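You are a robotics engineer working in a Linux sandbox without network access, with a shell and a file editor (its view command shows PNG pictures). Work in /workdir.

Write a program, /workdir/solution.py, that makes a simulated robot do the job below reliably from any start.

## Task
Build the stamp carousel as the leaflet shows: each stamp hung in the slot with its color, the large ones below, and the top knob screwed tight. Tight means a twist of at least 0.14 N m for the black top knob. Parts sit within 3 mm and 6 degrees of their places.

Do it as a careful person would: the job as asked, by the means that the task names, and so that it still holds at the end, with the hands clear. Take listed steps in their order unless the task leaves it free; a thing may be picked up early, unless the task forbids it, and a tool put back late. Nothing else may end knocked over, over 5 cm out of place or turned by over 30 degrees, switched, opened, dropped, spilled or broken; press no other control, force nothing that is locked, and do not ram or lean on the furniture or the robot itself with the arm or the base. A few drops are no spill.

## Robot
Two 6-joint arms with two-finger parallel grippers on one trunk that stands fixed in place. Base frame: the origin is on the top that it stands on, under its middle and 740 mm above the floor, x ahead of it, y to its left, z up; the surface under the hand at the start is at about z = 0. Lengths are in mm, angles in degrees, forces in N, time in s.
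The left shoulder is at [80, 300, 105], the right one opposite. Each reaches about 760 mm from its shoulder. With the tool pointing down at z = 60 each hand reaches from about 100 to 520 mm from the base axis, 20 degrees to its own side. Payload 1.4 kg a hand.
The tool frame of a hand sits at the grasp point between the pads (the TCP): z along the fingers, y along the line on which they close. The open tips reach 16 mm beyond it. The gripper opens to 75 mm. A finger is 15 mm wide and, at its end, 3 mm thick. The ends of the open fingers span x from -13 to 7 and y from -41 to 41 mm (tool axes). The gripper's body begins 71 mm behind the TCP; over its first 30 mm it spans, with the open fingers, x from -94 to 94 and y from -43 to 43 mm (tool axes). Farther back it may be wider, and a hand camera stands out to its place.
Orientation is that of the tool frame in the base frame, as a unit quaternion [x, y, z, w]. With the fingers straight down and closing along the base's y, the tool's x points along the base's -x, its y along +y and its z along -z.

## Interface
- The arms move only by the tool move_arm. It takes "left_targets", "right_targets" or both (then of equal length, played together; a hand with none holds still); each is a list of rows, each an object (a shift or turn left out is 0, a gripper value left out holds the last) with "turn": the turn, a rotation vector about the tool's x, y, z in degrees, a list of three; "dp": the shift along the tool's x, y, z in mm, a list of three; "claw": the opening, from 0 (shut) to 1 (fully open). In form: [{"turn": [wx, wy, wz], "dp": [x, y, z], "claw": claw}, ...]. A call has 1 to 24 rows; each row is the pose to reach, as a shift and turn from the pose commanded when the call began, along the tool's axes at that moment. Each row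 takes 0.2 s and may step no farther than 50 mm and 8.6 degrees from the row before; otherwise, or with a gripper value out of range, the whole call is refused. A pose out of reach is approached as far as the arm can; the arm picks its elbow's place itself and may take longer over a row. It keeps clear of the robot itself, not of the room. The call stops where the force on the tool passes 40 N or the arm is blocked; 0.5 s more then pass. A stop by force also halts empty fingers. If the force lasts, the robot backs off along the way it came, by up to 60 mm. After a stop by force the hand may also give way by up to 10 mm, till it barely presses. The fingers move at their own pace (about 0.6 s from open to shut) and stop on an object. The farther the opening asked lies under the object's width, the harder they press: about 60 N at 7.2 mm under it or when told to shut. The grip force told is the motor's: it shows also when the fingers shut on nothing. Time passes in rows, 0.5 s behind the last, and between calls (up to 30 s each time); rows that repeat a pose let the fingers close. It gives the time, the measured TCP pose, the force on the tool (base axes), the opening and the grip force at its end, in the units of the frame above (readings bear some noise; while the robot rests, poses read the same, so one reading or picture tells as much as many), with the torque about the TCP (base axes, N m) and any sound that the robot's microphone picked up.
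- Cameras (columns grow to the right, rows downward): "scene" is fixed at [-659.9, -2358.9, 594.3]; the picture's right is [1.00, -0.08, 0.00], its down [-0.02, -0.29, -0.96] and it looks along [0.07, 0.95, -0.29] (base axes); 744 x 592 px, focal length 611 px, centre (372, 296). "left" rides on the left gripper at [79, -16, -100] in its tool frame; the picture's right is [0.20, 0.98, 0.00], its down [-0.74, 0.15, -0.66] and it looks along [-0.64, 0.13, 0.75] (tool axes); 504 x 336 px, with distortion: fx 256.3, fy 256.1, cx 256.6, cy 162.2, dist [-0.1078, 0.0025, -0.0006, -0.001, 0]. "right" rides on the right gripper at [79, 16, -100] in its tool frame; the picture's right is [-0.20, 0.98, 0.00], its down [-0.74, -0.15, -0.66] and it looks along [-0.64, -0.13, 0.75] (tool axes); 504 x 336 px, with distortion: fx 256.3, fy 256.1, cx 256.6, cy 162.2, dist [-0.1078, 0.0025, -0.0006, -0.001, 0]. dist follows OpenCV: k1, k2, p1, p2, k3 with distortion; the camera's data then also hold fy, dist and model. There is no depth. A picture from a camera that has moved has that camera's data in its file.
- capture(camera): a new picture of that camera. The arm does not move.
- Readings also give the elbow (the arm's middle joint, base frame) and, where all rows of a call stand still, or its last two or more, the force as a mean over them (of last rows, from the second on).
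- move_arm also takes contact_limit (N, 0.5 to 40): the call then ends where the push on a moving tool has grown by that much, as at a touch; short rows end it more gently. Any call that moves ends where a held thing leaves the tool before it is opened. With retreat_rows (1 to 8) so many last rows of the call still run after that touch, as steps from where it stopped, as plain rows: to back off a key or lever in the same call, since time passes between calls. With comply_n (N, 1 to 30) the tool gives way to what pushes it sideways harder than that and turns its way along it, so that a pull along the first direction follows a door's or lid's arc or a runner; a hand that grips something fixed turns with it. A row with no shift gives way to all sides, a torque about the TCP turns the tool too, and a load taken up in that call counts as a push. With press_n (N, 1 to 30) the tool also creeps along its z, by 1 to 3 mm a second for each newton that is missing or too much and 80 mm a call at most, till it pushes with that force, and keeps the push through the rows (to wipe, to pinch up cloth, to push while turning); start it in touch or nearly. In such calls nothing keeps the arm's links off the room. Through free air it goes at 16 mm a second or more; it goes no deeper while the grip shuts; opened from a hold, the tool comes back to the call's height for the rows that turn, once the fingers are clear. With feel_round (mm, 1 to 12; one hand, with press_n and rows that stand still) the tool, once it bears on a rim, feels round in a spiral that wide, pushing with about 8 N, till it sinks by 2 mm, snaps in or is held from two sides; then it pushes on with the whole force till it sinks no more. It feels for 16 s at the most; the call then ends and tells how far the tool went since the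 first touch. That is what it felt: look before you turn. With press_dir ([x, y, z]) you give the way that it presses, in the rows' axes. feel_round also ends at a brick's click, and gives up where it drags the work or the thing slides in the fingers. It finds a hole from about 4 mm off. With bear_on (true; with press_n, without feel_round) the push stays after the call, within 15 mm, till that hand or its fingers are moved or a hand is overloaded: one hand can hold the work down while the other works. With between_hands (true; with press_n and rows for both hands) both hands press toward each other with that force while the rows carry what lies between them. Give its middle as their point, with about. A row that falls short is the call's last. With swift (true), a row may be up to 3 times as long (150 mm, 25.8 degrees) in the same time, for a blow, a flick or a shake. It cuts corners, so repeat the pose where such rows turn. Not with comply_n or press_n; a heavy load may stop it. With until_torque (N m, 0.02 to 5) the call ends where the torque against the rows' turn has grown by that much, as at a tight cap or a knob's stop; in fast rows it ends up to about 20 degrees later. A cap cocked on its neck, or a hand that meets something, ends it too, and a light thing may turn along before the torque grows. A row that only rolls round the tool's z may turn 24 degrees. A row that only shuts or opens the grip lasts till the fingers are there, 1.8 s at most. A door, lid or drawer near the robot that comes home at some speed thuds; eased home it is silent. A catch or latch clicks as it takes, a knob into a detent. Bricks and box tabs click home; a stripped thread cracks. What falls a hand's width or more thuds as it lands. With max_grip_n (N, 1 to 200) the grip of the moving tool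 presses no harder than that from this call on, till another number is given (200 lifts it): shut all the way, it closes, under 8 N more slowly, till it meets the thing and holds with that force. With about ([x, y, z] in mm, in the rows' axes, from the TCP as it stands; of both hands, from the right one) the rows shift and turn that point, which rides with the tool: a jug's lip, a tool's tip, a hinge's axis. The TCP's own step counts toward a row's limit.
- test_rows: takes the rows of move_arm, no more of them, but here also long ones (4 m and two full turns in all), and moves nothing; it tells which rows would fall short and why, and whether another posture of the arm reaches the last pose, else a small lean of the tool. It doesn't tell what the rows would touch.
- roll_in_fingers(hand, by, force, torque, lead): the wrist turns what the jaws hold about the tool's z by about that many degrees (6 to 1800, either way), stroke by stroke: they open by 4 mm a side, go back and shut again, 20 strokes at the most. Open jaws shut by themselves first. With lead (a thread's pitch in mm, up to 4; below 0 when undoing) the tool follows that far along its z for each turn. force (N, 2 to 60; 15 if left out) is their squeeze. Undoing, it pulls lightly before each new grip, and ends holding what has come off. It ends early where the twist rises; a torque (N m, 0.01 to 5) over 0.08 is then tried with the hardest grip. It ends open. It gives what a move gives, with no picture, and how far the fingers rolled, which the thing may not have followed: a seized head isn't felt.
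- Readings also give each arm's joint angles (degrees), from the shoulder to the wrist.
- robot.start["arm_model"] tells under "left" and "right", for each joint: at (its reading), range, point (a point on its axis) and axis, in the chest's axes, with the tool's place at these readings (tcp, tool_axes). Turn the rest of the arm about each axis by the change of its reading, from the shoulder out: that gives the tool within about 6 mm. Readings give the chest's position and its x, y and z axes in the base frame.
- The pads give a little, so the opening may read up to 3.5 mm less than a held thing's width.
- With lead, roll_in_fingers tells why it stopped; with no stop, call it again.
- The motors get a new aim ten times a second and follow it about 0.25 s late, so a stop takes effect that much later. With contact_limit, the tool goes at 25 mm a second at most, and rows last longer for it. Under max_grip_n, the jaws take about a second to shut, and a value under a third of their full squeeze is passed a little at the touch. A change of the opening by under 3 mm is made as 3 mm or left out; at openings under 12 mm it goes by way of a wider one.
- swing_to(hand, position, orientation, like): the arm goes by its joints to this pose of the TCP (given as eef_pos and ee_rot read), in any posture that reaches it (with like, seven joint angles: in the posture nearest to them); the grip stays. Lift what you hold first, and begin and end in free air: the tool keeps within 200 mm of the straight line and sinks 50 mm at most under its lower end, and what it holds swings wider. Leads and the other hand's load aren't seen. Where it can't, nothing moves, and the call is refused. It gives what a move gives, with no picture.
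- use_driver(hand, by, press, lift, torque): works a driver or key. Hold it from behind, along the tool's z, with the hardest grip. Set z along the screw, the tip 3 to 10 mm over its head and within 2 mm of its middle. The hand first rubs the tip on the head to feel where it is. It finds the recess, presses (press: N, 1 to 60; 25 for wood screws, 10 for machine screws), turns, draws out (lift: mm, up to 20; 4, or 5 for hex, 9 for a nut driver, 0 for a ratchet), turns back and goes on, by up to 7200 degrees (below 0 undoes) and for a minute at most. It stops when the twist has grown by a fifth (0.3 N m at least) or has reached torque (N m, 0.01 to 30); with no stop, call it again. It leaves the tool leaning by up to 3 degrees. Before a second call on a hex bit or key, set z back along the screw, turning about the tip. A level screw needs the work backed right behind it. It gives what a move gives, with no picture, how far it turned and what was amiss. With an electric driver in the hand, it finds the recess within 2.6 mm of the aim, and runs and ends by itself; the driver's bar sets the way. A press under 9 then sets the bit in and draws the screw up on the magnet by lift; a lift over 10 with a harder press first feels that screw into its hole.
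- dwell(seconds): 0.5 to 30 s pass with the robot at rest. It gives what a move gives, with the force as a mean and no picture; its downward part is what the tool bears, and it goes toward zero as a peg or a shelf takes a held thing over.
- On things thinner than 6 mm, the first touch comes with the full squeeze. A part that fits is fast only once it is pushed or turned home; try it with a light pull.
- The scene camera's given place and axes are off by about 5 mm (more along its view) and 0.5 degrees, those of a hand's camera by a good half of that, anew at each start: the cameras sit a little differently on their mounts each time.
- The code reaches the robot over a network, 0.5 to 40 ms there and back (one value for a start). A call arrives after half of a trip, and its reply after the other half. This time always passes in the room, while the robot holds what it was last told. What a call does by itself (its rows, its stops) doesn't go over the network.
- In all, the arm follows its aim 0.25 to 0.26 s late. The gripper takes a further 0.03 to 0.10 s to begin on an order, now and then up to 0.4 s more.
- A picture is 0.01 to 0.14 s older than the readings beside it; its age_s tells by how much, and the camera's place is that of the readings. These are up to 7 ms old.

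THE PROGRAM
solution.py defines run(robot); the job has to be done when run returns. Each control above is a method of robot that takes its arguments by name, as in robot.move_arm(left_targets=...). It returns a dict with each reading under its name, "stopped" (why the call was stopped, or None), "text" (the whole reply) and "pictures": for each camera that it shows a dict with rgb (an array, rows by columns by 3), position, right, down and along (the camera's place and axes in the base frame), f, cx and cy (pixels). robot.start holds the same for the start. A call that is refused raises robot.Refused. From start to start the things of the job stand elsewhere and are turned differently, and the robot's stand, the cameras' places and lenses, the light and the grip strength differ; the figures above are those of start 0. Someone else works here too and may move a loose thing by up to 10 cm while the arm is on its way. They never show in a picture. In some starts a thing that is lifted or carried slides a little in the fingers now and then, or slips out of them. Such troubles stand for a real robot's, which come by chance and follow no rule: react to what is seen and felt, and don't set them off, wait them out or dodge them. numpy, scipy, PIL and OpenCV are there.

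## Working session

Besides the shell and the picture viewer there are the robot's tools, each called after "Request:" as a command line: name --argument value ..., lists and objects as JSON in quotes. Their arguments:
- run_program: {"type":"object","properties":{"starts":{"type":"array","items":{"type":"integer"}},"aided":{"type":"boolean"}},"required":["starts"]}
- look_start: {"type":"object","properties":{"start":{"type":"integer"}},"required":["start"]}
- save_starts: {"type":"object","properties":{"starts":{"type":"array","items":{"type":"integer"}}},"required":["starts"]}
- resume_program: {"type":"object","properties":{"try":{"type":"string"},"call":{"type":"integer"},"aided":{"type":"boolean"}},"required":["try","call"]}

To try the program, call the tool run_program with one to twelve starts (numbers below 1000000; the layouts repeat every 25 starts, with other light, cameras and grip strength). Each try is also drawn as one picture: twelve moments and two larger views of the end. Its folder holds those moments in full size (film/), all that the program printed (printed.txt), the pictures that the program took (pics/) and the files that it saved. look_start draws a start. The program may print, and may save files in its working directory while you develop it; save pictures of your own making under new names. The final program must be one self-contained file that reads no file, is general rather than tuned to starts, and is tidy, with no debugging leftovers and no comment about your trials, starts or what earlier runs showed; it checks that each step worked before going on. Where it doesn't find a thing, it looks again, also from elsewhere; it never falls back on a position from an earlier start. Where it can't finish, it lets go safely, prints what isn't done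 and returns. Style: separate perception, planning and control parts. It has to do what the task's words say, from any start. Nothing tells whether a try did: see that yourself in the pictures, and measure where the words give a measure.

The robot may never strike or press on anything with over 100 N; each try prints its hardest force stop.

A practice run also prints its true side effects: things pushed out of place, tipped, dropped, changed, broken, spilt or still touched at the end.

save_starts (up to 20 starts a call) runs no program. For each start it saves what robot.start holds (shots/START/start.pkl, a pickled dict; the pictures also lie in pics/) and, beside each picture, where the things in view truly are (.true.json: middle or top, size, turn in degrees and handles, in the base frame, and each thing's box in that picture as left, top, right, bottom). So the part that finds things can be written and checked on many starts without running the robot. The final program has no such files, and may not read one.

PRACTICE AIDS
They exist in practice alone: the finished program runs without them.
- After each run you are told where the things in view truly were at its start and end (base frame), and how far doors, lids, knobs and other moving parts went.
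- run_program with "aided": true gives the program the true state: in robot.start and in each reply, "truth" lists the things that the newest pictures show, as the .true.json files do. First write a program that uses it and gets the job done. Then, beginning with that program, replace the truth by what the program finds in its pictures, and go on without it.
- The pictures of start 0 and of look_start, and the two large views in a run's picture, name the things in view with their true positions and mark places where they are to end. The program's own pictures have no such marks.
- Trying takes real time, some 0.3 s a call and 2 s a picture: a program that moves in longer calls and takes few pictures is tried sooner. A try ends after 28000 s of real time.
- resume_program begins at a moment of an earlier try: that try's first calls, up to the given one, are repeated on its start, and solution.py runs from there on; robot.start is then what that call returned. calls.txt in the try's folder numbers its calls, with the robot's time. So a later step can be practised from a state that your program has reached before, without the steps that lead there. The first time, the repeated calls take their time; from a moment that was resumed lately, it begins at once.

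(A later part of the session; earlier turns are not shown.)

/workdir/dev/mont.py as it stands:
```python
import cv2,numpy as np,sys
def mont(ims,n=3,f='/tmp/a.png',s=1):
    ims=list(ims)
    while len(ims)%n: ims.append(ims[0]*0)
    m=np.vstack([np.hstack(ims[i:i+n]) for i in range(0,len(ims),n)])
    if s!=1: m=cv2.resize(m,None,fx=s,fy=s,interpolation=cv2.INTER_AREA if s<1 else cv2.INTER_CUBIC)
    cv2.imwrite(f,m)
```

```bash
cd /workdir; cat src/e_map.py src/f_find.py src/f_scene.py
```

```text
# ======================================================================================
# Perception: one map of the table and the errors of both arms, from all that was seen
# ======================================================================================

class Place:
    """Where a part rested for a while: its x, y and yaw are refined as it is seen."""

    def __init__(self, pose, rest=np.eye(4)):
        level = pose @ inverse(rest)
        self.values, self.rest = np.r_[level[:2, 3], yaw_of(level)], rest

    @property
    def pose(self):
        return standing(*self.values[:2], 0, self.values[2]) @ self.rest


class Attached:
    """Where a part is that rides on something else with a pose: a hand, the post or a wheel."""

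    def __init__(self, base, offset):
        self.base, self.offset = base, offset

    @property
    def pose(self):
        return self.base.pose @ self.offset


class Sighting:
    """The fit of a part at a place in one picture."""

    FLOOR = np.diag(np.square([0.3, 0.3, 0.3, 0.12, 0.12, 0.12]))

    def __init__(self, view, fit, place):
        self.model, self.joints, self.sense = view.model, view.joints, view.sense
        self.back, self.pull, self.place, self.rest = inverse(fit.pose), fit.pull, place, place.rest
        spread = np.linalg.inv(0.25 * fit.information + 1e-4 * np.eye(6)) + self.FLOOR
        self.scale = np.linalg.inv(np.linalg.cholesky(spread))


class Map:
    def __init__(self):
        self.models = {hand: ArmModel(hand) for hand in SIDES}
        self.sightings = []

    def knows(self, model):
        """Whether this arm's camera has seen enough to tell how the arm truly stands."""
        return len({tuple(sighting.joints) for sighting in self.sightings if sighting.model is model}) >= 3

    @staticmethod
    def _misses(model, sightings):
        """How far each sighting lies from the map, in units of its own uncertainty, and the
        slopes of that by the model's errors and by the place's values."""
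        joints, senses, backs, pulls, scales, rests, values = map(np.array, zip(*[
            (one.joints, one.sense, one.back, one.pull, one.scale, one.rest, one.place.values) for one in sightings]))

        def misses(errors, values):
            cameras = ArmModel(model.hand, errors).camera(joints, senses)
            seen = inverse(cameras) @ standing(values[:, 0], values[:, 1], 0, values[:, 2]) @ rests
            return np.einsum("nij,nj->ni", scales, to_twist(backs @ seen) - pulls)

        now = misses(model.errors, values)
        nudged = [misses(model.errors + row[:-3], values + row[-3:]) for row in 0.001 * np.eye(len(model.errors) + 3)]
        return now, np.moveaxis(nudged - now, 0, -1) / 0.001

    def adjust(self, tolerances=(3,)):
        """Refines places and arm models; sightings far beyond the tolerance count for little."""
        places = list(dict.fromkeys(sighting.place for sighting in self.sightings))
        count = len(ArmModel.USUAL)
        index = {place: 2 * count + 3 * number + np.arange(3) for number, place in enumerate(places)}
        firmness = np.r_[np.tile(ArmModel.SPREAD, 2) ** -2.0, np.full(3 * len(places), 1e-4)]
        for tolerance in tolerances:
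            normal, moment = np.diag(firmness), np.zeros(len(firmness))
            for first, model in zip((0, count), self.models.values()):
                moment[first:first + count] = (ArmModel.USUAL - model.errors) / ArmModel.SPREAD ** 2
                own = [sighting for sighting in self.sightings if sighting.model is model]
                for sighting, miss, slope in zip(own, *self._misses(model, own)) if own else ():
                    used = np.r_[first:first + count, index[sighting.place]]
                    weight = 1 / (1 + miss @ miss / tolerance ** 2)
                    normal[np.ix_(used, used)] += weight * slope.T @ slope
                    moment[used] -= weight * slope.T @ miss
            step = np.linalg.solve(normal, moment)
            for first, model in zip((0, count), self.models.values()):
                model.revise(model.errors + step[first:first + count])
            for place in places:
                place.values = place.values + step[index[place]]


# ======================================================================================
# Perception: searching pictures for parts and reading their colors
# ======================================================================================

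def table_grid(x, y, step):
    """Points (rows x columns x 3) on the table between these bounds."""
    return np.stack(np.meshgrid(np.arange(*x, step), np.arange(*y, step), [0.0], indexing="ij"), -1)[:, :, 0]


def peaks(grid, merit, apart, least):
    """The grid's points where the merit is the highest within so many steps, best first."""
    merit = merit.astype(np.float32)
    top = (merit >= cv2.dilate(merit, np.ones((2 * apart + 1,) * 2))) & (merit > least)
    return grid[top][np.argsort(-merit[top])]


def disc_sums(values, weights, radius):
    """Over a disc around each cell: the weighted sum, the weights' sum and the area."""
    disc = cv2.getStructuringElement(cv2.MORPH_ELLIPSE, (2 * int(radius) + 1,) * 2).astype(np.float32)
    return np.array([cv2.filter2D(np.float32(cells), -1, disc, borderType=cv2.BORDER_CONSTANT)
                     for cells in (values * weights, weights)] + [np.full(values.shape, disc.sum())])


def find_wheel(view, kind, grid):
    """The best fit of a wheel anywhere on the table, even if the camera's place is known badly."""
    radius, slots = WHEELS[kind]
    cells = radius / (grid[1, 0, 0] - grid[0, 0, 0])
    pixels, distance = view.locate(grid)
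    shade, shown = np.log(view.sample(pixels)[..., 2] + 10), view.shows(pixels) & (distance < 750)
    disc = disc_sums(shade, shown, cells)
    rim = disc_sums(shade, shown, 1.25 * cells) - disc
    contrast = disc[0] / np.maximum(disc[1], 1) - rim[0] / np.maximum(rim[1], 1)
    angles, fits = np.arange(0, 360, 2.5), []
    for spot in peaks(grid, contrast * (disc[1] > 0.55 * disc[2]) * (rim[1] > 0.4 * rim[2]), int(cells), 0.22)[:2]:
        pixels = view.locate(spot + direction(angles) * [[[radius - DOT_INSET]], [[radius - 12]]])[0]
        shade, shown = view.sample(pixels).min(-1), view.shows(pixels)
        wave = np.sum(shown * (np.median(shade) - shade) * np.exp(1j * slots * angles * RAD))
        pose = inverse(view.pose) @ standing(*spot, np.angle(wave, deg=True) / slots)
        fits.append(fit_shape(view, SHAPES[kind], pose, (15, 15, 25, 4, 4, 6), (9, 7, 5, 3, 2, 1.5)))
    return max((fit for fit in fits if fit.support > 0.8 and fit.samples > 120), key=lambda fit: fit.support,
               default=None)


def blob_spots(views, grid, height, radius):
    """Places over which the pictures show a patch unlike what lies this far around it, best first."""
    total, weight = np.zeros((2,) + grid.shape[:2])
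    for view in views:
        pixels, distance = view.locate(grid + height * UP)
        near = view.shows(pixels, border=8) & (distance < 700)
        pixels, distance = pixels[near], distance[near]
        stretch = np.sqrt(1 + np.sum(((pixels - view.centre) / view.focal) ** 2, 1))
        around = pixels + circle(radius, count=8)[:, None, :2] * (view.focal[0] * stretch / distance)[:, None]
        soft = cv2.GaussianBlur(np.log(view.rgb + 10), (0, 0), 0.075 * radius)
        contrast = np.sort(np.linalg.norm(view.sample(around, soft) - view.sample(pixels, soft), axis=-1), 0)[2]
        trust = np.minimum(1, (400 / distance) ** 2)
        total[near] += trust * contrast / (contrast + 0.4)
        weight[near] += trust
    return peaks(grid, cv2.GaussianBlur(total / (weight + 0.5), (0, 0), 0.06 * radius), int(radius / 4), 0.12)


def align(views, shape, poses, reach):
    """Of these poses, each shifted over the table by up to reach, the one that best meets edges."""
    shifts = box(*[np.linspace(-reach, reach, int(reach) + 1)] * 2, [0])
    total, weight = np.zeros((2, len(poses), len(shifts)))
    for view in views:
        back = inverse(view.pose)
        for number, pose in enumerate(poses):
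            line = outline(view, shape, back @ pose, spacing=3)
            if len(line.points) > 10:
                middle = apply(back @ pose, line.points).mean(0)
                pixels = line.pixels + (view.project(middle + shifts @ back[:3, :3].T) - view.project(middle))[:, None]
                step = np.clip(500 / middle[2], 1.2, 3) * line.normals
                contrast = np.linalg.norm(view.sample(pixels + step) - view.sample(pixels - step), axis=-1)
                shown = view.shows(pixels)
                total[number] += np.sum(shown * contrast / (contrast + 25), 1)
                weight[number] += shown.sum(1)
    number, best = np.unravel_index(np.argmax(total / (weight + 10)), total.shape)
    return shifted(poses[number], shifts[best])


def trial(views, kind, spot, rest=np.eye(4)):
    """How well (0 to 1) the pictures agree on a part of this kind near the spot, and its pose."""
    shape = SHAPES[kind]
    pose = align(views, shape, [standing(*spot) @ rest], 30 if kind == "foot" else 14)
    if kind in STAMPS:
        pose = align(views, shape, pose @ standing(0, 0, 0, np.arange(0, 180, 15)), 4)
    fits = [fit_shape(view, shape, inverse(view.pose) @ pose, (1.5, 1.5, 1, 0.3, 0.3, 5), (3, 2, 1.5))
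            for view in views]
    weights = np.minimum([fit.samples for fit in fits], 70)
    return weights @ [fit.support for fit in fits] / (weights.sum() + 8), pose


def sight_quality(view, cameras, points, border=22):
    """How well (0 to 1) each camera pose shows each point, with the lens and mask of this view."""
    local = apply(inverse(cameras), points)
    distance = np.linalg.norm(local, axis=-1)
    steep = (cameras[:, None, 2, 3] - points[:, 2]) / distance
    shown = view.shows(view.project(local), border) & (local[..., 2] > 20)
    return shown * np.minimum(1, (420 / distance) ** 2) * np.clip(steep / 0.6, 0, 1)


def patch_color(view, points, least=0.99):
    """The median color at points of the base frame; NaN if too few of them are shown."""
    pixels = view.locate(points)[0]
    shown = view.shows(pixels)
    return np.median(view.sample(pixels[shown]), 0) if shown.mean() >= least else np.full(3, np.nan)


def handle_color(view, kind, pose):
    radius, bottom = STAMPS[kind][2:]
    return patch_color(view, apply(pose, box(*[(-0.4 * radius, 0, 0.4 * radius)] * 2, (bottom + 5, bottom + 10))))


def dot_colors(view, kind, pose):
    """The colors of a wheel's dots, free of the cast that the white between them has."""
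    radius, slots = WHEELS[kind]
    patch = circle(3.5, PLATE_TOP, 8, (radius - DOT_INSET, 0))
    colors = np.array([patch_color(view, apply(pose @ turn, patch))
                       for turn in standing(0, 0, 0, np.arange(2 * slots) * 180 / slots)])
    whites = colors[1::2][np.isfinite(colors[1::2, 0])]
    return colors[::2] * 220 / (np.median(whites, 0) if len(whites) else np.nan)


def color_distances(colors, names):
    """How unlike each color is to each named one, whatever the brightness; 0 where none was seen."""
    both = np.vstack([colors, [COLORS[name] for name in names]])
    chroma = both - both.mean(1, keepdims=True)
    tints = chroma / (np.linalg.norm(chroma, axis=1) + 0.15 * both.max(1) + 3)[:, None]
    return np.nan_to_num(np.linalg.norm(tints[:len(colors), None] - tints[len(colors):], axis=2))


def median_color(colors):
    colors = np.reshape(colors, (-1, 3))
    colors = colors[np.isfinite(colors[:, 0])]
    return np.median(colors, 0) if len(colors) else np.full(3, np.nan)


def name_colors(colors, palette):
    """A different name of the palette for each color."""
    return [palette[index] for index in linear_sum_assignment(color_distances(colors, palette) ** 2)[1]]


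def label_evidence(view, kind, pose):
    """Above 0 if the picture shows the white label on the block's -y side or bare wood on its +y side."""
    half_length, half_width = STAMPS[kind][:2]
    local = inverse(view.pose) @ pose
    eye = inverse(local)[:3, 3]
    size = abs(unit(eye)[1]) * 10 * view.focal[0] / np.linalg.norm(eye)
    view = view.without([apply(local, SHAPES[kind].solids[-1].points)], 0)
    face = box(np.linspace(-0.75, 0.75, 9) * half_length, [np.sign(eye[1]) * half_width], (6, 8.5, 11))
    pixels = view.project(apply(local, face))
    shown = view.shows(pixels)
    if shown.mean() < 0.6:
        return 0.0
    red, _, blue = view.sample(pixels[shown]).mean(0) + 1
    return -np.sign(eye[1]) * np.clip(blue / red - 0.56, -0.15, 0.15) * np.clip(size - 1.2, 0, 8) ** 1.5


# ======================================================================================
# Perception: what is known of the parts, kept up to date with every picture
# ======================================================================================

class Part:
    """A part of the kit. label is the evidence that a stamp's label is on its -y side."""

    def __init__(self, kind, place):
        self.kind, self.shape, self.place = kind, SHAPES[kind], place
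        self.color, self.dots, self.label = None, None, 0.0
        self.fitted, self.lost = kind == "foot", False

    def __str__(self):
        return self.kind.replace(" ", f" {self.color} ") if self.color else self.kind

    @property
    def pose(self):
        return self.place.pose

    @property
    def centre(self):
        return apply(self.pose, [self.shape.middle * UP])[0]

    @property
    def hulls(self):
        pose = self.pose
        return [apply(pose, points) for points in self.shape.bulk]

    @property
    def resting(self):
        return isinstance(self.place, Place) and not self.lost

    def note_label(self, evidence):
        """Adds evidence, and turns the stamp's frame round if the label is on the other side."""
        self.label += evidence
        if self.label < 0:
            self.label, half_turn = -self.label, standing(0, 0, 0, 180)
            if isinstance(self.place, Place):
                self.place.rest = self.place.rest @ half_turn
            else:
                self.place.offset = self.place.offset @ half_turn


class Scene:
    """The parts that were found. Its pose is that of the post, on which the carousel is built."""

    TABLE = (-30, 620)

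    def __init__(self):
        self.map, self.parts = Map(), []

    def all_of(self, kind):
        return [part for part in self.parts if part.kind == kind]

    def one(self, kind):
        return next(iter(self.all_of(kind)), None)

    def missing(self):
        return [kind for kind, count in COUNTS.items() if len(self.all_of(kind)) < count]

    @property
    def pose(self):
        return standing(*self.one("foot").pose[:2, 3])

    def unblocked(self, view, pose, middle, ignore=()):
        """The view without the parts that may hide one at this pose."""
        camera, hulls = view.pose, []
        reach = np.linalg.norm(pose[:2, 3] - camera[:2, 3])
        height = apply(pose, [middle * UP])[0, 2]
        for part in self.parts:
            if part not in ignore and not part.lost:
                nearer = np.linalg.norm(part.pose[:2, 3] - camera[:2, 3]) < reach - 5
                hulls += [hull for hull in part.hulls
                          if hull[:, 2].min() > height - 1.5 or (nearer and hull[:, 2].max() > pose[2, 3] + 6)]
        return view.without([apply(inverse(camera), hull) for hull in hulls])

    def view_of(self, view, part):
        return self.unblocked(view, part.pose, part.shape.middle, [part])

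    @staticmethod
    def best_views(views, point, count):
        merits = np.array([sight_quality(view, view.pose[None], point[None], 12)[0, 0]
                           / np.linalg.norm(view.pose[:3, 3] - point) for view in views])
        return [views[index] for index in np.argsort(-merits)[:count] if merits[index] > 3e-4]

    def sight(self, view, part, slack=3.0):
        """Fits a resting part near its place in one picture, and keeps a good fit for the map."""
        pose = inverse(view.pose) @ part.pose
        middle = apply(pose, [part.shape.middle * UP])[0]
        if not 30 < middle[2] < 700 or np.any(abs(view.project(middle) - view.centre) > 0.6 * view.size):
            return None
        view = self.view_of(view, part)
        wide = np.clip(slack * view.focal[0] / middle[2], 3, 10)
        fit = fit_shape(view, part.shape, pose, (slack, slack, 1.2, 0.6, 0.6, 5), (wide, 0.7 * wide, 3, 2, 1.5))
        if fit.samples < 25:
            return None
        if fit.support > 0.66:
            self.map.sightings.append(Sighting(view, fit, part.place))
            if part.kind in STAMPS:
                part.note_label(label_evidence(view, part.kind, view.pose @ fit.pose))
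        return fit

    def find_wheels(self, views):
        """Wheels show their whole pose in one picture, so the arms are first calibrated on them."""
        grid = table_grid(self.TABLE, (-750, 1100), 5)
        for view, kind in itertools.product(views, WHEELS):
            fit = find_wheel(view, kind, grid)
            if fit:
                if not self.one(kind):
                    self.parts.append(Part(kind, Place(view.pose @ fit.pose)))
                wheel = self.one(kind)
                turn = yaw_of(wheel.pose) - yaw_of(view.pose @ fit.pose)
                pose = fit.pose @ standing(0, 0, 0, turn - wrap(turn, 360 / WHEELS[kind][1]))
                fit = fit_shape(view, wheel.shape, pose, (15, 15, 25, 4, 4, 6), (2, 1.5))
                self.map.sightings.append(Sighting(view, fit, wheel.place))
        self.map.adjust((300, 100, 30, 10, 3, 3))

    def is_taken(self, point, ignore=None):
        return any(np.linalg.norm(point[:2] - part.pose[:2, 3]) < part.shape.radius + 6
                   for part in self.parts if part.resting and part is not ignore)

    def candidates(self, views, kind, grid, count, ignore=None):
        """Scores and poses of the likeliest places of such a part that no other part explains."""
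        middle = SHAPES[kind].middle
        spots = blob_spots(views, grid, middle, 75 if kind == "foot" else 20)
        found = []
        for spot in itertools.islice((spot for spot in spots if not self.is_taken(spot, ignore)), count):
            best = [self.unblocked(view, standing(*spot), middle, [ignore])
                    for view in self.best_views(views, spot + middle * UP, 3)]
            if best:
                found.append((*trial(best, kind, spot), kind))
        return found

    def discover(self, views, kinds, stretch, least):
        """Adds the parts of these kinds that are missing and can be found on this stretch of the table."""
        views = [view for view in views if self.map.knows(view.model)]
        grid = table_grid(self.TABLE, stretch, 3)
        count = 8 + sum(COUNTS[kind] - len(self.all_of(kind)) for kind in kinds)
        found = [one for kind in kinds if kind in self.missing() for one in self.candidates(views, kind, grid, count)]
        new = []
        for score, pose, kind in sorted(found, key=lambda one: -one[0]):
            if score > least and kind in self.missing() and not self.is_taken(pose[:3, 3]):
                new.append(Part(kind, Place(pose)))
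                self.parts.append(new[-1])
        for view, part in itertools.product(views, new):
            self.sight(view, part, 4)
        self.map.adjust((10, 3))

    def read_colors(self, views):
        for kind in STAMPS:
            colors = [median_color([handle_color(self.view_of(view, stamp), kind, stamp.pose)
                                    for view in self.best_views(views, stamp.centre, 5)]) for stamp in self.all_of(kind)]
            for stamp, name in zip(self.all_of(kind), name_colors(colors, PALETTES[kind])):
                stamp.color = name
        for kind in WHEELS:
            wheel = self.one(kind)
            colors = np.array([dot_colors(self.view_of(view, wheel), kind, wheel.pose)
                               for view in self.best_views(views, wheel.centre, 7)])
            wheel.dots = name_colors([median_color(dot) for dot in np.swapaxes(colors, 0, 1)], PALETTES[kind])

    def review(self, view, skip=None):
        """Checks the resting parts against a new picture, and follows those that were moved."""
        fits = {part: self.sight(view, part) for part in self.parts if part.resting and part is not skip}
        self.map.adjust()
        for part, fit in fits.items():
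            if fit and fit.support < 0.42 and fit.samples > 40:
                self.refind([view], part, 125, 0.7)

    @staticmethod
    def by_dots(view, wheel, pose):
        """The wheel's pose, turned by whole slots so that the dots' colors are in their places."""
        slots = len(wheel.dots)
        distances = color_distances(dot_colors(view, wheel.kind, pose), wheel.dots)
        shift = np.argmin([np.trace(np.roll(distances, -shift, 0)) + 0.3 * (shift > 0) for shift in range(slots)])
        return pose @ standing(0, 0, 0, shift * 360 / slots)

    def refind(self, views, part, reach, least):
        """Looks for a part up to reach from where it was; tells whether it was found."""
        x, y = part.pose[:2, 3]
        if part.kind in WHEELS:
            grid = table_grid((x - reach - 110, x + reach + 110), (y - reach - 110, y + reach + 110), 5)
            fits = [(view, find_wheel(view, part.kind, grid)) for view in views]
            found = [(fit.support, self.by_dots(view, part, view.pose @ fit.pose)) for view, fit in fits if fit]
        else:
            grid = table_grid((x - reach, x + reach), (y - reach, y + reach), 3)
            found = [one[:2] for one in self.candidates(views, part.kind, grid, int(reach / 20), part)]
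        for score, pose in sorted(found, key=lambda one: -one[0]):
            if part.kind in STAMPS:
                color = median_color([handle_color(view, part.kind, pose) for view in views])
                score *= color_distances([color], [part.color])[0, 0] < 0.3
                turn = wrap(yaw_of(pose) - yaw_of(part.pose))
                pose = pose @ standing(0, 0, 0, 180 * (abs(turn) > 90))
            if score > least:
                part.place, part.lost, part.label = Place(pose), False, 0.0
                for view in views:
                    self.sight(view, part)
                self.map.adjust()
                return True
        return False

    def measure(self, view, part):
        """The pose of a resting part as this picture shows it, if it is near its place."""
        fit = self.sight(view, part, 4)
        if fit and fit.support > 0.55:
            pose = view.pose @ fit.pose
            return min((pose, pose @ standing(0, 0, 0, 180)), key=lambda pose: gap(pose, part.pose)[1])
        return None

    def measure_held(self, view, part):
        """Corrects how the part sits in the fingers; tells whether the picture shows it there."""
        hold, mount = part.place.offset, view.model.mount
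        starts = [from_twist(np.array([0, 0, 0, 0, pitch, 0.0])) @ shifted(hold, [0, 0, slide])
                  for pitch, slide in ((0, 0), (8, 0), (-8, 0), (0, 5), (16, 2), (-16, 2))]
        best = None
        for start in starts:
            fit = fit_shape(view, part.shape, inverse(mount) @ start, (2, 2, 2, 3, 3, 4), (9, 6, 4, 3, 2, 1.5))
            if best is None or fit.support > best.support + 0.04:
                best = fit
            if best.support > 0.8:
                break
        if best.support < 0.45:
            return False
        part.place.offset = mount @ best.pose
        if part.kind in STAMPS:
            part.note_label(label_evidence(view, part.kind, view.pose @ best.pose))
        return True

    def measure_wheel(self, view, wheel):
        """Corrects the pose of a wheel on the post; tells whether the picture shows it there."""
        view, back = self.view_of(view, wheel), inverse(view.pose)
        level = self.pose @ standing(0, 0, SEATS[wheel.kind], yaw_of(wheel.pose))
        best = None
        for turn in (0, 7, -7, 14, -14, 21, -21, 28):
            fit = fit_shape(view, wheel.shape, back @ level @ standing(0, 0, 0, turn), (2.5, 2.5, 0.8, 2, 2, 6),
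                            (8, 5, 3, 2, 1.5))
            if best is None or fit.support > best.support:
                best = fit
            if best.support > 0.72:
                break
        if best.support < 0.55 or best.samples < 50:
            return False
        wheel.place.offset = inverse(self.pose) @ self.by_dots(view, wheel, view.pose @ best.pose)
        return True

    def measure_hung(self, view, stamp, wheel):
        """A stamp's twist from its seat in the slot, if the picture shows it there."""
        seat = slot_pose(wheel.kind, wheel.dots.index(stamp.color) * 360 / len(wheel.dots))
        view = self.unblocked(view, stamp.pose, stamp.shape.middle, [stamp, wheel])
        fit = fit_shape(view, hung_shape(wheel.kind), inverse(view.pose) @ wheel.pose @ seat, (1, 3, 0.4, 1, 1, 6),
                        (8, 5, 3, 2, 1.5))
        if fit.support < 0.5:
            return None
        stamp.place = Attached(wheel, inverse(wheel.pose) @ view.pose @ fit.pose)
        return to_twist(inverse(seat) @ stamp.place.offset)

    def measure_threaded(self, view, part):
        """The height at which a part sits on the post, if the picture shows it near its place."""
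        fit = fit_shape(self.view_of(view, part), part.shape, inverse(view.pose) @ part.pose, (1, 1, 4, 1, 1, 3),
                        (8, 5, 3, 2, 1.5))
        return (view.pose @ fit.pose)[:3, 3] if fit.support > 0.55 else None
```

```bash
cd /workdir; cat src/g_space.py src/k_control.py; cat dev/lib.py dev/rec.py dev/ex.py
```

```text
# ======================================================================================
# Planning: free space, routes and places to look from
# ======================================================================================

def column(points):
    """The upright cylinder (x, y, radius, bottom, top) around the points."""
    centre = (points.min(0) + points.max(0)) / 2
    return np.r_[centre[:2], np.linalg.norm(points[:, :2] - centre[:2], axis=1).max(),
                 points[:, 2].min(), points[:, 2].max()]


def balls(points, radius):
    return np.concatenate([points, np.broadcast_to(radius, points.shape[:-1])[..., None]], -1)


def hand_balls(hand, opening):
    """The fingers, gripper and camera as balls (x, y, z, radius) in the tool's frame."""
    pieces = [balls(box(np.linspace(-83, -3, 6), np.linspace(-40, 40, 6), [-73]), 12),
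              balls(box((-69, -44, -19), (-26, 0, 26), [-102]), 27),
              balls(np.array([[22, 0, -116], [42, -5, -116], [62, -10, -116]]) * [1, SIDES[hand], 1], 14),
              balls(np.array([[87, -17 * SIDES[hand], -110]]), 27)]
    for z in (14.5, 9, 2, -7, -18, -31, -45, -54):
        back, radius = np.interp(z, FINGER[:, 0], FINGER[:, 1]), np.interp(z, FINGER[:, 0], FINGER[:, 2]) / 2
        x = np.linspace(back + radius, FINGER_EDGE - radius, int((FINGER_EDGE - back) / (6 + radius)) + 1)
        pieces.append(balls(box(x, np.array([-1, 1]) * (opening / 2 + radius), [z]), radius))
    return np.concatenate(pieces)


def arm_balls(points):
    """Balls along the arm from the middle of the upper arm to the wrist."""
    shares = np.array([[3, 3, 0, 0], [1.5, 4.5, 0, 0], [0, 6, 0, 0], [0, 5, 1, 0], [0, 4, 2, 0], [0, 3, 3, 0],
                       [0, 2, 4, 0], [0, 1, 5, 0], [0, 0, 6, 0], [0, 0, 3, 3], [0, 0, 0, 6]]) / 6
    return balls(shares @ points, 46)


def own_room(joints, spheres):
    """The room between the hand and its own arm's base and upper arm."""
    points, tools = links(joints)
    centres = apply(tools, spheres[:, :3])
    room = []
    for start, end, radius in ((np.zeros(3), SHOULDER * UP, 56), (points[:, None, 0], points[:, None, 1], 19)):
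        share = np.clip(np.sum((centres - start) * (end - start), -1) / np.sum((end - start) ** 2, -1), 0, 1)
        room.append(np.linalg.norm(centres - start - share[..., None] * (end - start), axis=-1) - spheres[:, 3] - radius)
    return np.min(room, (0, 2))


@dataclass
class Bench:
    """The bounds of the work: its sides, and the leaflet that leans back from a line in front."""
    sides: tuple
    front: float = 540.0
    leaflet: tuple = (-np.inf, np.inf)

    def room(self, x, y, z):
        ahead = np.maximum(0.88 * (self.front + 0.5 * z - x), np.maximum(self.leaflet[0] - y, y - self.leaflet[1]))
        return np.minimum(np.minimum(y - self.sides[0], self.sides[1] - y), ahead)


class Space:
    """What an arm has to keep clear of: upright columns, the bench's bounds and a floor."""

    FAR, TIP_GRACE = 30.0, 12.0

    def __init__(self, model, columns, bench, floor=0.0):
        self.model, self.bench, self.floor = model, bench, floor
        self.columns = np.array(columns, np.float32)

    def around(self, spheres):
        """The clearance, up to FAR, of each set of balls in a stack."""
        x, y, z, radius = np.moveaxis(spheres.astype(np.float32), -1, 0)
        free = np.minimum((self.bench.room(x, y, z) - radius).min(-1), self.FAR)
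        low = np.stack([(axis - radius).min(-1) for axis in (x, y, z)], -1)[:, None] - self.FAR
        high = np.stack([(axis + radius).max(-1) for axis in (x, y, z)], -1)[:, None] + self.FAR
        cx, cy, size, bottom, top = self.columns.T
        close = np.all((low < np.c_[cx + size, cy + size, top]) & (high > np.c_[cx - size, cy - size, bottom]), -1)
        for index in np.flatnonzero(close.any(0)):
            near = close[:, index]
            beside = np.hypot(x[near] - cx[index], y[near] - cy[index]) - size[index]
            beyond = np.maximum(bottom[index] - z[near], z[near] - top[index])
            distance = np.hypot(np.maximum(beside, 0), np.maximum(beyond, 0))
            distance += np.minimum(np.maximum(beside, beyond), 0) - radius[near]
            free[near] = np.minimum(free[near], distance.min(-1))
        return free

    def clearance(self, joints, opening, load=None):
        """For each setting of the joints, the room around the arm and the points that it carries.

        The fingertips may come down to the floor itself.
        """
        free = np.full(len(joints), -99.0)
        local = hand_balls(self.model.hand, opening)
        valid = np.flatnonzero(joint_room(joints) > 0.5)
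        for some in np.split(valid, np.arange(500, len(valid), 500)) if len(valid) else ():
            points, tools = self.model.links(joints[some])
            hand = balls(apply(tools, local[:, :3]), local[:, 3])
            height = hand[..., 2] - local[:, 3] - self.floor
            height += np.where(height > 0, self.TIP_GRACE, 0) * (local[:, 2] > -10)
            rooms = [self.around(hand), self.around(arm_balls(points)), own_room(joints[some], local), height.min(-1)]
            if load is not None:
                carried = apply(tools, load)
                rooms += [self.around(balls(carried, 0)), carried[..., 2].min(-1) - self.floor]
            free[some] = np.min(rooms, 0)
        return free

    def costs(self, tools, opening):
        """For each sequence of tool poses: how awkward it is, and infinity where it is not possible."""
        joints = self.model.joints(tools)
        room = joint_ease(joints).min(-1)
        free = np.zeros(room.shape)
        free[room > 3] = self.clearance(joints[room > 3].reshape(-1, 6), opening).reshape(-1, tools.shape[-3]).min(1)
        costs = 2 * np.clip(1 - room / 15, 0, 1) ** 2 + 4 * np.clip(1 - free / 14, 0, 1) ** 2
        return np.where(free > 3, costs + (abs(joints[..., 5]).max(-1) / 160) ** 2, np.inf)


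def joint_ease(joints):
    """The joints' room to their limits, where a stretched elbow counts as a limit too."""
    return np.minimum(joint_room(joints), np.nan_to_num(0.6 * (joints[..., 2] - FOREARM_BEND - 5), nan=-90))


def joint_line(start, goal, step=15.0):
    count = int(np.sum(abs(goal - start) * [7, 7, 6, 4, 4, 2.5]) / step / 1.5) + 2
    return np.linspace(start, goal, count)


def find_route(space, start, goal, opening, load=None, margin=22.0):
    """A clear path of the joints: straight, or over one or two settings in between."""
    ends = space.clearance(np.array([start, goal]), opening, load)
    places = links(np.array([start, goal]))[1][:, :3, 3]

    def is_clear(a, b):
        line = joint_line(a, b)
        away = np.linalg.norm(links(line)[1][:, None, :3, 3] - places, axis=2)
        return np.all(space.clearance(line, opening, load) >= np.minimum(margin, (ends - 1.5 + 0.2 * away).min(1)))

    def cost(a, b):
        return np.linalg.norm((a - b) * [1, 1, 1, 0.7, 0.7, 0.4], axis=-1)

    def joined(*stops):
        return np.concatenate([joint_line(a, b)[1:] for a, b in zip(stops, stops[1:])])

    if is_clear(start, goal):
        return joined(start, goal)
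    chance = np.random.default_rng(0)
    stops = np.linspace(start, goal, 5)[chance.integers(0, 5, 400)]
    stops += chance.normal([0, -0.8, -0.5, 0, 0, 0], [0.7, 0.7, 0.7, 0.6, 0.3, 0.3], (400, 6)) * chance.uniform(4, 35, (400, 1))
    stops = np.clip(stops, JOINT_LOW + 4, JOINT_HIGH - 4)
    stops = stops[space.clearance(stops, opening, load) > margin]
    leaving, arriving = [], []
    for stop in stops[np.argsort(cost(start, stops) + cost(stops, goal))][:90]:
        leaves, arrives = is_clear(start, stop), is_clear(stop, goal)
        if leaves and arrives:
            return joined(start, stop, goal)
        leaving += [stop] * bool(leaves)
        arriving += [stop] * bool(arrives)
    pairs = sorted(itertools.product(leaving, arriving),
                   key=lambda pair: cost(start, pair[0]) + cost(*pair) + cost(pair[1], goal))
    return next((joined(start, *pair, goal) for pair in pairs[:60] if is_clear(*pair)), None)


def high_lookouts():
    """Settings of the joints that hold the hand above the tallest thing of the kit."""
    raised = solve_joints(np.array([tool_pose((reach, 0, 265), 0, tilt)
                                    for reach, tilt in ((230, 29), (310, 29), (390, 33), (470, 47))]))
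    turns = [(swivel, 0, 0, 0, sway, roll) for swivel in range(-90, 91, 15) for sway in (-25, 0, 25)
             for roll in (-110, -60, 0, 60, 110)]
    return (raised[:, None] + np.array(turns)).reshape(-1, 6)


def choose_lookouts(space, view, points, need, most):
    """Lookouts that together show each point as often as is needed, and the need that is left."""
    settings = high_lookouts()
    settings = settings[space.clearance(settings, SHUT) > 22]
    quality = sight_quality(view, space.model.camera(settings), points)
    chosen = []
    while len(chosen) < most and len(settings):
        gains = np.minimum(quality, need).sum(1)
        best = gains.argmax()
        if gains[best] < 0.015 * len(points):
            break
        chosen.append(settings[best])
        need = np.maximum(need - quality[best], 0)
        quality[abs(settings - settings[best]).max(1) < 28] = 0
    return sorted(chosen, key=lambda joints: (joints[5], joints[0])), need


# ======================================================================================
# Control: moving a soft arm precisely
# ======================================================================================

class Trouble(Exception):
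    """A step did not work; the caller may try again."""


class Stopped(Trouble):
    """The robot ended a move before its last row."""


class Friction:
    """How far each joint trails its command, learned from the moves made."""

    USUAL = np.array([[0.42, 0.0, 0.0], [0.38, 0.15, -0.1], [0.45, 0.13, -0.25],
                      [0.95, 0.38, -0.05], [0.9, 0.8, 0.0], [0.7, 0.0, 0.0]])
    FIRMNESS = np.diag([2.0, 40.0, 3.0])
    SOFTNESS = np.array([0.72, 0.72, 0.72, 5.7, 5.7, 5.7])

    def __init__(self):
        self.normal = np.tile(self.FIRMNESS, (6, 1, 1))
        self.moment = self.USUAL @ self.FIRMNESS
        self.terms = self.USUAL.copy()
        self.payload = 0.0

    def band(self, joints):
        """The middle and half the width of the range of commands at which a joint stays put."""
        sag = self.SOFTNESS * gravity_load(joints, 0, self.payload)
        return self.terms[:, 2] - sag, self.terms[:, 0] + self.terms[:, 1] * abs(gravity_load(joints))

    def learn(self, joints, short, sense):
        """Takes in by how much the joints that moved in this sense fell short."""
        causes = np.stack([sense, sense * abs(gravity_load(joints)), np.ones(6)], 1)
        causes *= ((sense != 0) & (abs(short) < 0.7))[:, None]
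        self.normal += causes[:, :, None] * causes[:, None]
        self.moment += causes * (np.sum(causes * self.terms, 1) + short)[:, None]
        self.terms = np.linalg.solve(self.normal, self.moment[..., None])[..., 0]


def paced(path, speed, ease):
    """Rows along a path of joints, about speed mm each; with ease they die down at the end."""
    steps = np.maximum(np.linalg.norm(np.diff(links(path)[1][:, :3, 3], axis=0), axis=1),
                       5 * abs(np.diff(path, axis=0)).max(1))
    length = np.r_[0, np.cumsum(steps + 1e-6)]
    places, step = [0.0], 0.0
    while places[-1] < length[-1]:
        left = length[-1] - places[-1]
        step = min(speed, step + 14, 0.42 * left + 0.25 if ease else 0.6 * left + 5)
        places.append(places[-1] + step)
    return np.stack([np.interp(places[1:], length, joint) for joint in path.T], 1)


class Arm:
    """One arm: its readings, its model and the moves that it can make."""

    ROWS, ROW_SHIFT, ROW_TURN = 24, 48.0, 8.3

    def __init__(self, robot, hand, model):
        self.robot, self.hand, self.model = robot, hand, model
        self.friction = Friction()
        self.claw, self.sense = 1.0, np.zeros(6)
        self._read(robot.start)
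        self.command = self.joints.copy()

    def _read(self, reply):
        """Takes the joints from all that tells about them: their own readings and the tool's pose."""
        angles, side = reply[f"{self.hand}_joint angles"], -SIDES[self.hand]
        joints = np.array([side * angles[0], angles[1], angles[3], angles[4], side * (angles[5] - 90),
                           side * angles[6]])
        told = frame(Rotation.from_quat(reply[f"{self.hand}_ee_rot"]).as_matrix(), reply[f"{self.hand}_eef_pos"])
        misses = to_twist(inverse(arm_base(self.hand) @ links(joints + 0.01 * np.eye(7, 6, -1))[1]) @ told)
        slope = (misses[0] - misses[1:]).T / 0.01
        self.joints = joints + np.linalg.solve(slope.T @ slope + 2.5 * np.eye(6), slope.T @ misses[0])
        self.opening = reply[f"{self.hand}_width"]
        self.reply = reply

    @property
    def pose(self):
        return self.model.tool(self.joints, self.sense)

    @property
    def strain(self):
        """Each joint's push as a share of its friction: beyond 1, something holds it back."""
        middle, half = self.friction.band(self.joints)
        return (self.command - self.joints - middle) / half

    def synchronize(self):
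        """Makes the robot's commanded pose a known one, where the arm is."""
        self.command = np.clip(self.joints + self.friction.band(self.joints)[0], JOINT_LOW + 1, JOINT_HIGH - 1)
        pose = arm_base(self.hand) @ links(self.command)[1]
        self._read(self.robot.swing_to(hand=self.hand, position=pose[:3, 3].tolist(),
                                       orientation=Rotation.from_matrix(pose[:3, :3]).as_quat().tolist()))

    def _rows(self, commands):
        steps = to_twist(inverse(links(self.command)[1]) @ links(commands)[1])
        return {f"{self.hand}_targets": [{"dp": step[:3].tolist(), "turn": step[3:].tolist(), "claw": self.claw}
                                         for step in steps]}

    def send(self, commands, **options):
        """Plays these joint commands, a row for each, and more where a step is too long for one."""
        rows = [self.command]
        for command in np.clip(commands, JOINT_LOW + 0.3, JOINT_HIGH - 0.3):
            shift, turn = gap(*links([rows[-1], command])[1])
            count = int(1.05 * max(shift / self.ROW_SHIFT, turn / self.ROW_TURN)) + 1
            rows.extend(np.linspace(rows[-1], command, count + 1)[1:])
        for end in range(len(rows), 1, -self.ROWS)[::-1]:
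            batch = rows[max(end - self.ROWS, 1):end]
            reply = self.robot.move_arm(**self._rows(batch), **options)
            self._read(reply)
            self.command = batch[-1]
            hindrance = reply["stopped"] or next((reply[key] for key in reply if "out of reach" in key), None)
            if hindrance:
                self.synchronize()
                raise Stopped(hindrance)

    def follow(self, path, speed=38.0, end="rest"):
        """Leads the joints along the path, each command ahead of them by their friction.

        It ends at "rest", eased in with the joints relaxed, the same after a "touch" that may
        have held it back, still pushing ("push"), or just "roughly".
        """
        rows = paced(np.vstack([self.joints, path]), speed, end in ("rest", "touch"))
        moves = np.diff(rows, axis=0, prepend=[self.joints])
        pushes = [np.clip(self.strain, -1, 1)]
        for move in moves:
            pushes.append(np.clip(pushes[-1] + move / 0.2, -1, 1))
            self.sense = np.clip(self.sense + move / 0.2, -1, 1)
        middle, half = self.friction.band(rows)
        commands = rows + middle + half * pushes[1:]
        if end in ("rest", "touch"):
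            commands = np.vstack([commands, commands[-1] - np.outer([0, 0.5, 1], half[-1] * pushes[-1])])
        self.send(commands)
        if end == "rest":
            slid = abs(moves[-8:].sum(0)) > 0.7
            self.friction.learn(self.joints, rows[-1] - self.joints, np.rint(pushes[-1]) * slid)

    def joints_along(self, poses):
        """The readings at which the tool is at these poses, when it comes there along them."""
        moves = np.diff(self.model.joints(poses), axis=0, prepend=[self.model.joints(self.pose)])
        path = self.model.joints(poses, np.clip(self.sense + np.cumsum(moves, 0) / 0.2, -1, 1))
        if joint_room(path).min() < 0:
            raise Trouble("out of reach")
        return path

    def slide(self, *poses, speed=10.0, end="rest"):
        """Moves the tool through the poses on straight lines."""
        lines = [between(a, b, np.linspace(0, 1, int(sum(gap(a, b)) / 8) + 2)[1:])
                 for a, b in zip((self.pose,) + poses, poses)]
        self.follow(self.joints_along(np.concatenate(lines)), speed, end)

    def grip(self, opening, force=200):
        self.claw = float(np.clip(opening / FULL_OPENING, 0, 1))
        self.send([self.command], max_grip_n=force)
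import glob,pickle,os,sys
import numpy as np
np.set_printoptions(precision=2,suppress=True,linewidth=170)
for _f in sorted(glob.glob('/workdir/src/[a-y]_*.py')): exec(compile(open(_f).read(),_f,'exec'))
from mont import mont
def draw(view,items,box=None,s=4,flip=True):
    im=np.clip((view.rgb[...,::-1]/255)**.8*255,0,255).astype(np.uint8)
    if box is None: x0,y0,w,h=0,0,504,336
    else: x0,y0,w,h=[int(b) for b in box]
    im=cv2.warpAffine(im,np.array([[s,0,-x0*s],[0,s,-y0*s]],float),(int(w*s),int(h*s)),flags=cv2.INTER_CUBIC)
    for shape,pose,col in items:
        for p in outline(view,shape,pose).pixels:
            cv2.circle(im,tuple(np.rint((p-[x0,y0])*s*16).astype(int)),16 if s>2 else 6,col,-1,cv2.LINE_AA,4)
    return cv2.rotate(im,cv2.ROTATE_180) if flip else im
def around(view,shape,pose,size=330,pad=10):
    p=np.concatenate([view.project(apply(pose,s.points)) for s in shape.solids+shape.marks]); c=(p.min(0)+p.max(0))/2; w=int((p.max(0)-p.min(0)).max()+2*pad)
    return cv2.resize(draw(view,[(shape,pose,(255,255,0))],(c[0]-w/2,c[1]-w/2,w,w),size/w),(size,size))
def load(start,run='018'):
    D,T=pickle.load(open(f'/workdir/runs/{run}_start{start}/survey.pkl','rb')); M=Map()
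    V=[View(d['picture'],M.models[d['hand']],d['joints'],d['sense'],d['opening']) for d in D]
    return M,V,T
def sheet(ims,cols,name='/tmp/a.png'):
    ims=list(ims)
    while len(ims)%cols: ims.append(np.zeros_like(ims[0]))
    cv2.imwrite(name,np.vstack([np.hstack(ims[i:i+cols]) for i in range(0,len(ims),cols)]))
import sys,os,pickle,time
sys.path.insert(0,'/workdir/dev')
from lib import *
class Rec:
    """logs every call"""
    def __init__(s,robot): s._r=robot; s.start=robot.start; s.Refused=robot.Refused; s.log=[]; s.tag=None; s.truth={}; s._see(robot.start)
    def _see(s,r):
        for t in r.get('truth') or []: s.truth[t['name']]=t
    def __getattr__(s,n):
        def f(**k):
            r=getattr(s._r,n)(**k); s._see(r); s.log.append(dict(name=n,args=k,r=r,tag=s.tag))
            if r.get('sound') or any('sound' in x or 'heard' in x for x in r): print('SOUND',{x:r[x] for x in r if 'sound' in x or 'heard' in x})
            return r
        return f
    def save(s,**k): pickle.dump(dict(log=s.log,**k),open('log.pkl','wb'))
CAL={'left':([0.63,-0.24,-0.2,-4.25,1.42,0],[0,.04,.04,.35,.8,0],[-.17,-.01,-.05,-.04,-.15,-.1],[-17.6,.4,1.6,0,-.18,0]),
     'right':([0.38,1.52,-.3,2.65,1.66,0],[0,.04,.03,.25,.7,0],[-.21,-.11,-.05,-.07,-.13,-.1],[13.3,1.4,-4.6,.36,-2.15,0])}
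FING,MX=pickle.load(open('/workdir/dev/fing.pkl','rb'))
def calmodel(h,s=6):
    o,f,b,g=CAL[h]; x=MX[(s,h)]; return ArmModel(h,np.r_[g,o,f,b,x[3:],x[:3]])
def snap(arm,tag=None):
    p=arm.robot.capture(camera=arm.hand)['pictures'][arm.hand]; v=View(p); v.pose=arm.pose@arm.model.mount; v.tool=arm.pose; v.tag=tag; v.h=v.hand=arm.hand; v.opening=arm.opening; v.joints=arm.joints; v.sense=arm.sense
    for f,sg in zip(FING,(-1,1)): v.cover(v.hidden,apply(inverse(arm.model.mount),(f+[0,sg*arm.opening/2,0])*[1,SIDES[arm.hand],1]))
    v.hidden[255:,60:440]=1; v.truth=dict(arm.robot.truth)
    return v
def pack(V): return [{**v.__dict__,'rgb':v.rgb.astype(np.uint8),'light':None} for v in V]
def unpack(D):
    out=[]
    for d in D:
        v=View.__new__(View); v.__dict__.update(d); v.rgb=v.rgb.astype(np.float32); v.light=(v.rgb/255)**2.2; v.hand=v.h; out.append(v)
    return out
def err(arm,M): return np.r_[arm.pose[:3,3]-M[:3,3],gap(arm.pose,M)[1]]
def go(arm,M,end='roughly'): 
    q=arm.model.joints(M); assert joint_room(q)>1,(q,M[:3,3]); arm.follow([q],end=end)
def setup6(robot,state=None):
    R=Rec(robot); E,PV,G=pickle.load(open('/workdir/dev/cal6b.pkl','rb')); A={h:Arm(R,h,ArmModel(h,E[h])) for h in SIDES}; R.G=G; R.A=A
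    for h,a in A.items():
        a.model=ArmModel(h,E[h])
        if state is None: a.synchronize()
        else:
            a.command,a.claw,f=pickle.load(open(state,'rb'))[h]
            if 'payload' in f: a.friction.__dict__=f
    return R,A
def check(R,name):
    pickle.dump({h:(a.command,a.claw,a.friction.__dict__) for h,a in R.A.items()},open(name+'.pkl','wb')); print('checkpoint',name,len(R.log))
def where(R,name):
    t=R.truth[name]; return np.r_[apply(R.G,[t['centre']])[0],t['yaw']+yaw_of(R.G),t.get('tilt',0)]
from rec import *
class X:
    def __init__(s,R,A,F): s.R,s.A,s.F,s.V=R,A,np.array(F,float),[]
    def held(s): return s.a.pose@s.inh
    def tool(s,p,yaw): return standing(*p,yaw)@inverse(s.inh)
    def refit(s,kind,dy=0):
        a=s.a; s.V.append(snap(a,'held')); f=fit_shape(s.V[-1],SHAPES[kind],inverse(a.model.mount)@s.inh@standing(0,0,0,dy),(3,1,3,1,3,3),(8,5,3,2,1.5)); new=a.model.mount@f.pose@standing(0,0,0,-dy); print(' inhand',round(f.support,2),f.samples,to_twist(inverse(s.inh)@new))
        if f.support>.5: s.inh=new
    def pick(s,h,kind,c,yaw,tilt,z,w,force,wy=None,lift=70):
        a=s.a=s.A[h]; s.kind=kind; s.dy=0 if wy is None else wy-yaw
        G=tool_pose(np.r_[c,z],yaw,tilt); a.grip(w); go(a,shifted(G,[0,0,110])); a.slide(G); print(' at',err(a,G)); s.V.append(snap(a,'pre'))
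        a.grip(0,force); print(kind,'width',a.opening,err(a,G)); s.inh=inverse(a.pose)@standing(*c,0,yaw)
        a.slide(shifted(G,[0,0,lift])); s.refit(kind,s.dy)
    def tap(s,p,yaw,depth=9):
        a=s.a; a.slide(s.tool([*p,216],yaw),s.tool([*p,211],yaw),speed=5); print('  hover',s.held()[:3,3]-[*p,211]); a.slide(s.tool([*p,208-depth],yaw),speed=2.5,end='push')
        o=rot(2,-yaw)@(s.held()[:3,3]-[*s.F,208]); print(' tap',o.round(1),a.strain.round(1)); return o[2]
    def thread(s,yaw,low):
        a=s.a; go(a,s.tool([*(s.F-100*direction(yaw)[:2]),228],yaw)); a.slide(s.tool([*s.F,222],yaw),speed=20); s.refit(s.kind,s.dy)
        for off in [(0,0),(-1.5,0),(0,1.5),(0,-1.5),(1.5,0),(-3,0),(-1.5,2.5),(-1.5,-2.5),(1.5,2.5),(1.5,-2.5),(0,0)]:
            if s.tap(s.F+(rot(2,yaw)@[*off,0])[:2],yaw)<-3.5: break
        else: raise Exception('no')
        if low is None: return
        p=s.held()[:2,3]
        for z in np.linspace(200,low,int((200-low)/35)+2)[1:]:
            a.slide(s.tool([*p,z],yaw),speed=7,end='touch'); print('  down',z,s.held()[:3,3]-[*p,z],a.strain.round(1))
        s.release(yaw)
    def release(s,yaw,w=45):
        a=s.a; a.grip(w); a.slide(shifted(a.pose,-30*direction(yaw)+[0,0,10]));a.slide(shifted(a.pose,-70*direction(yaw)+[0,0,30]),speed=20); s.V.append(snap(a,'done'))
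```

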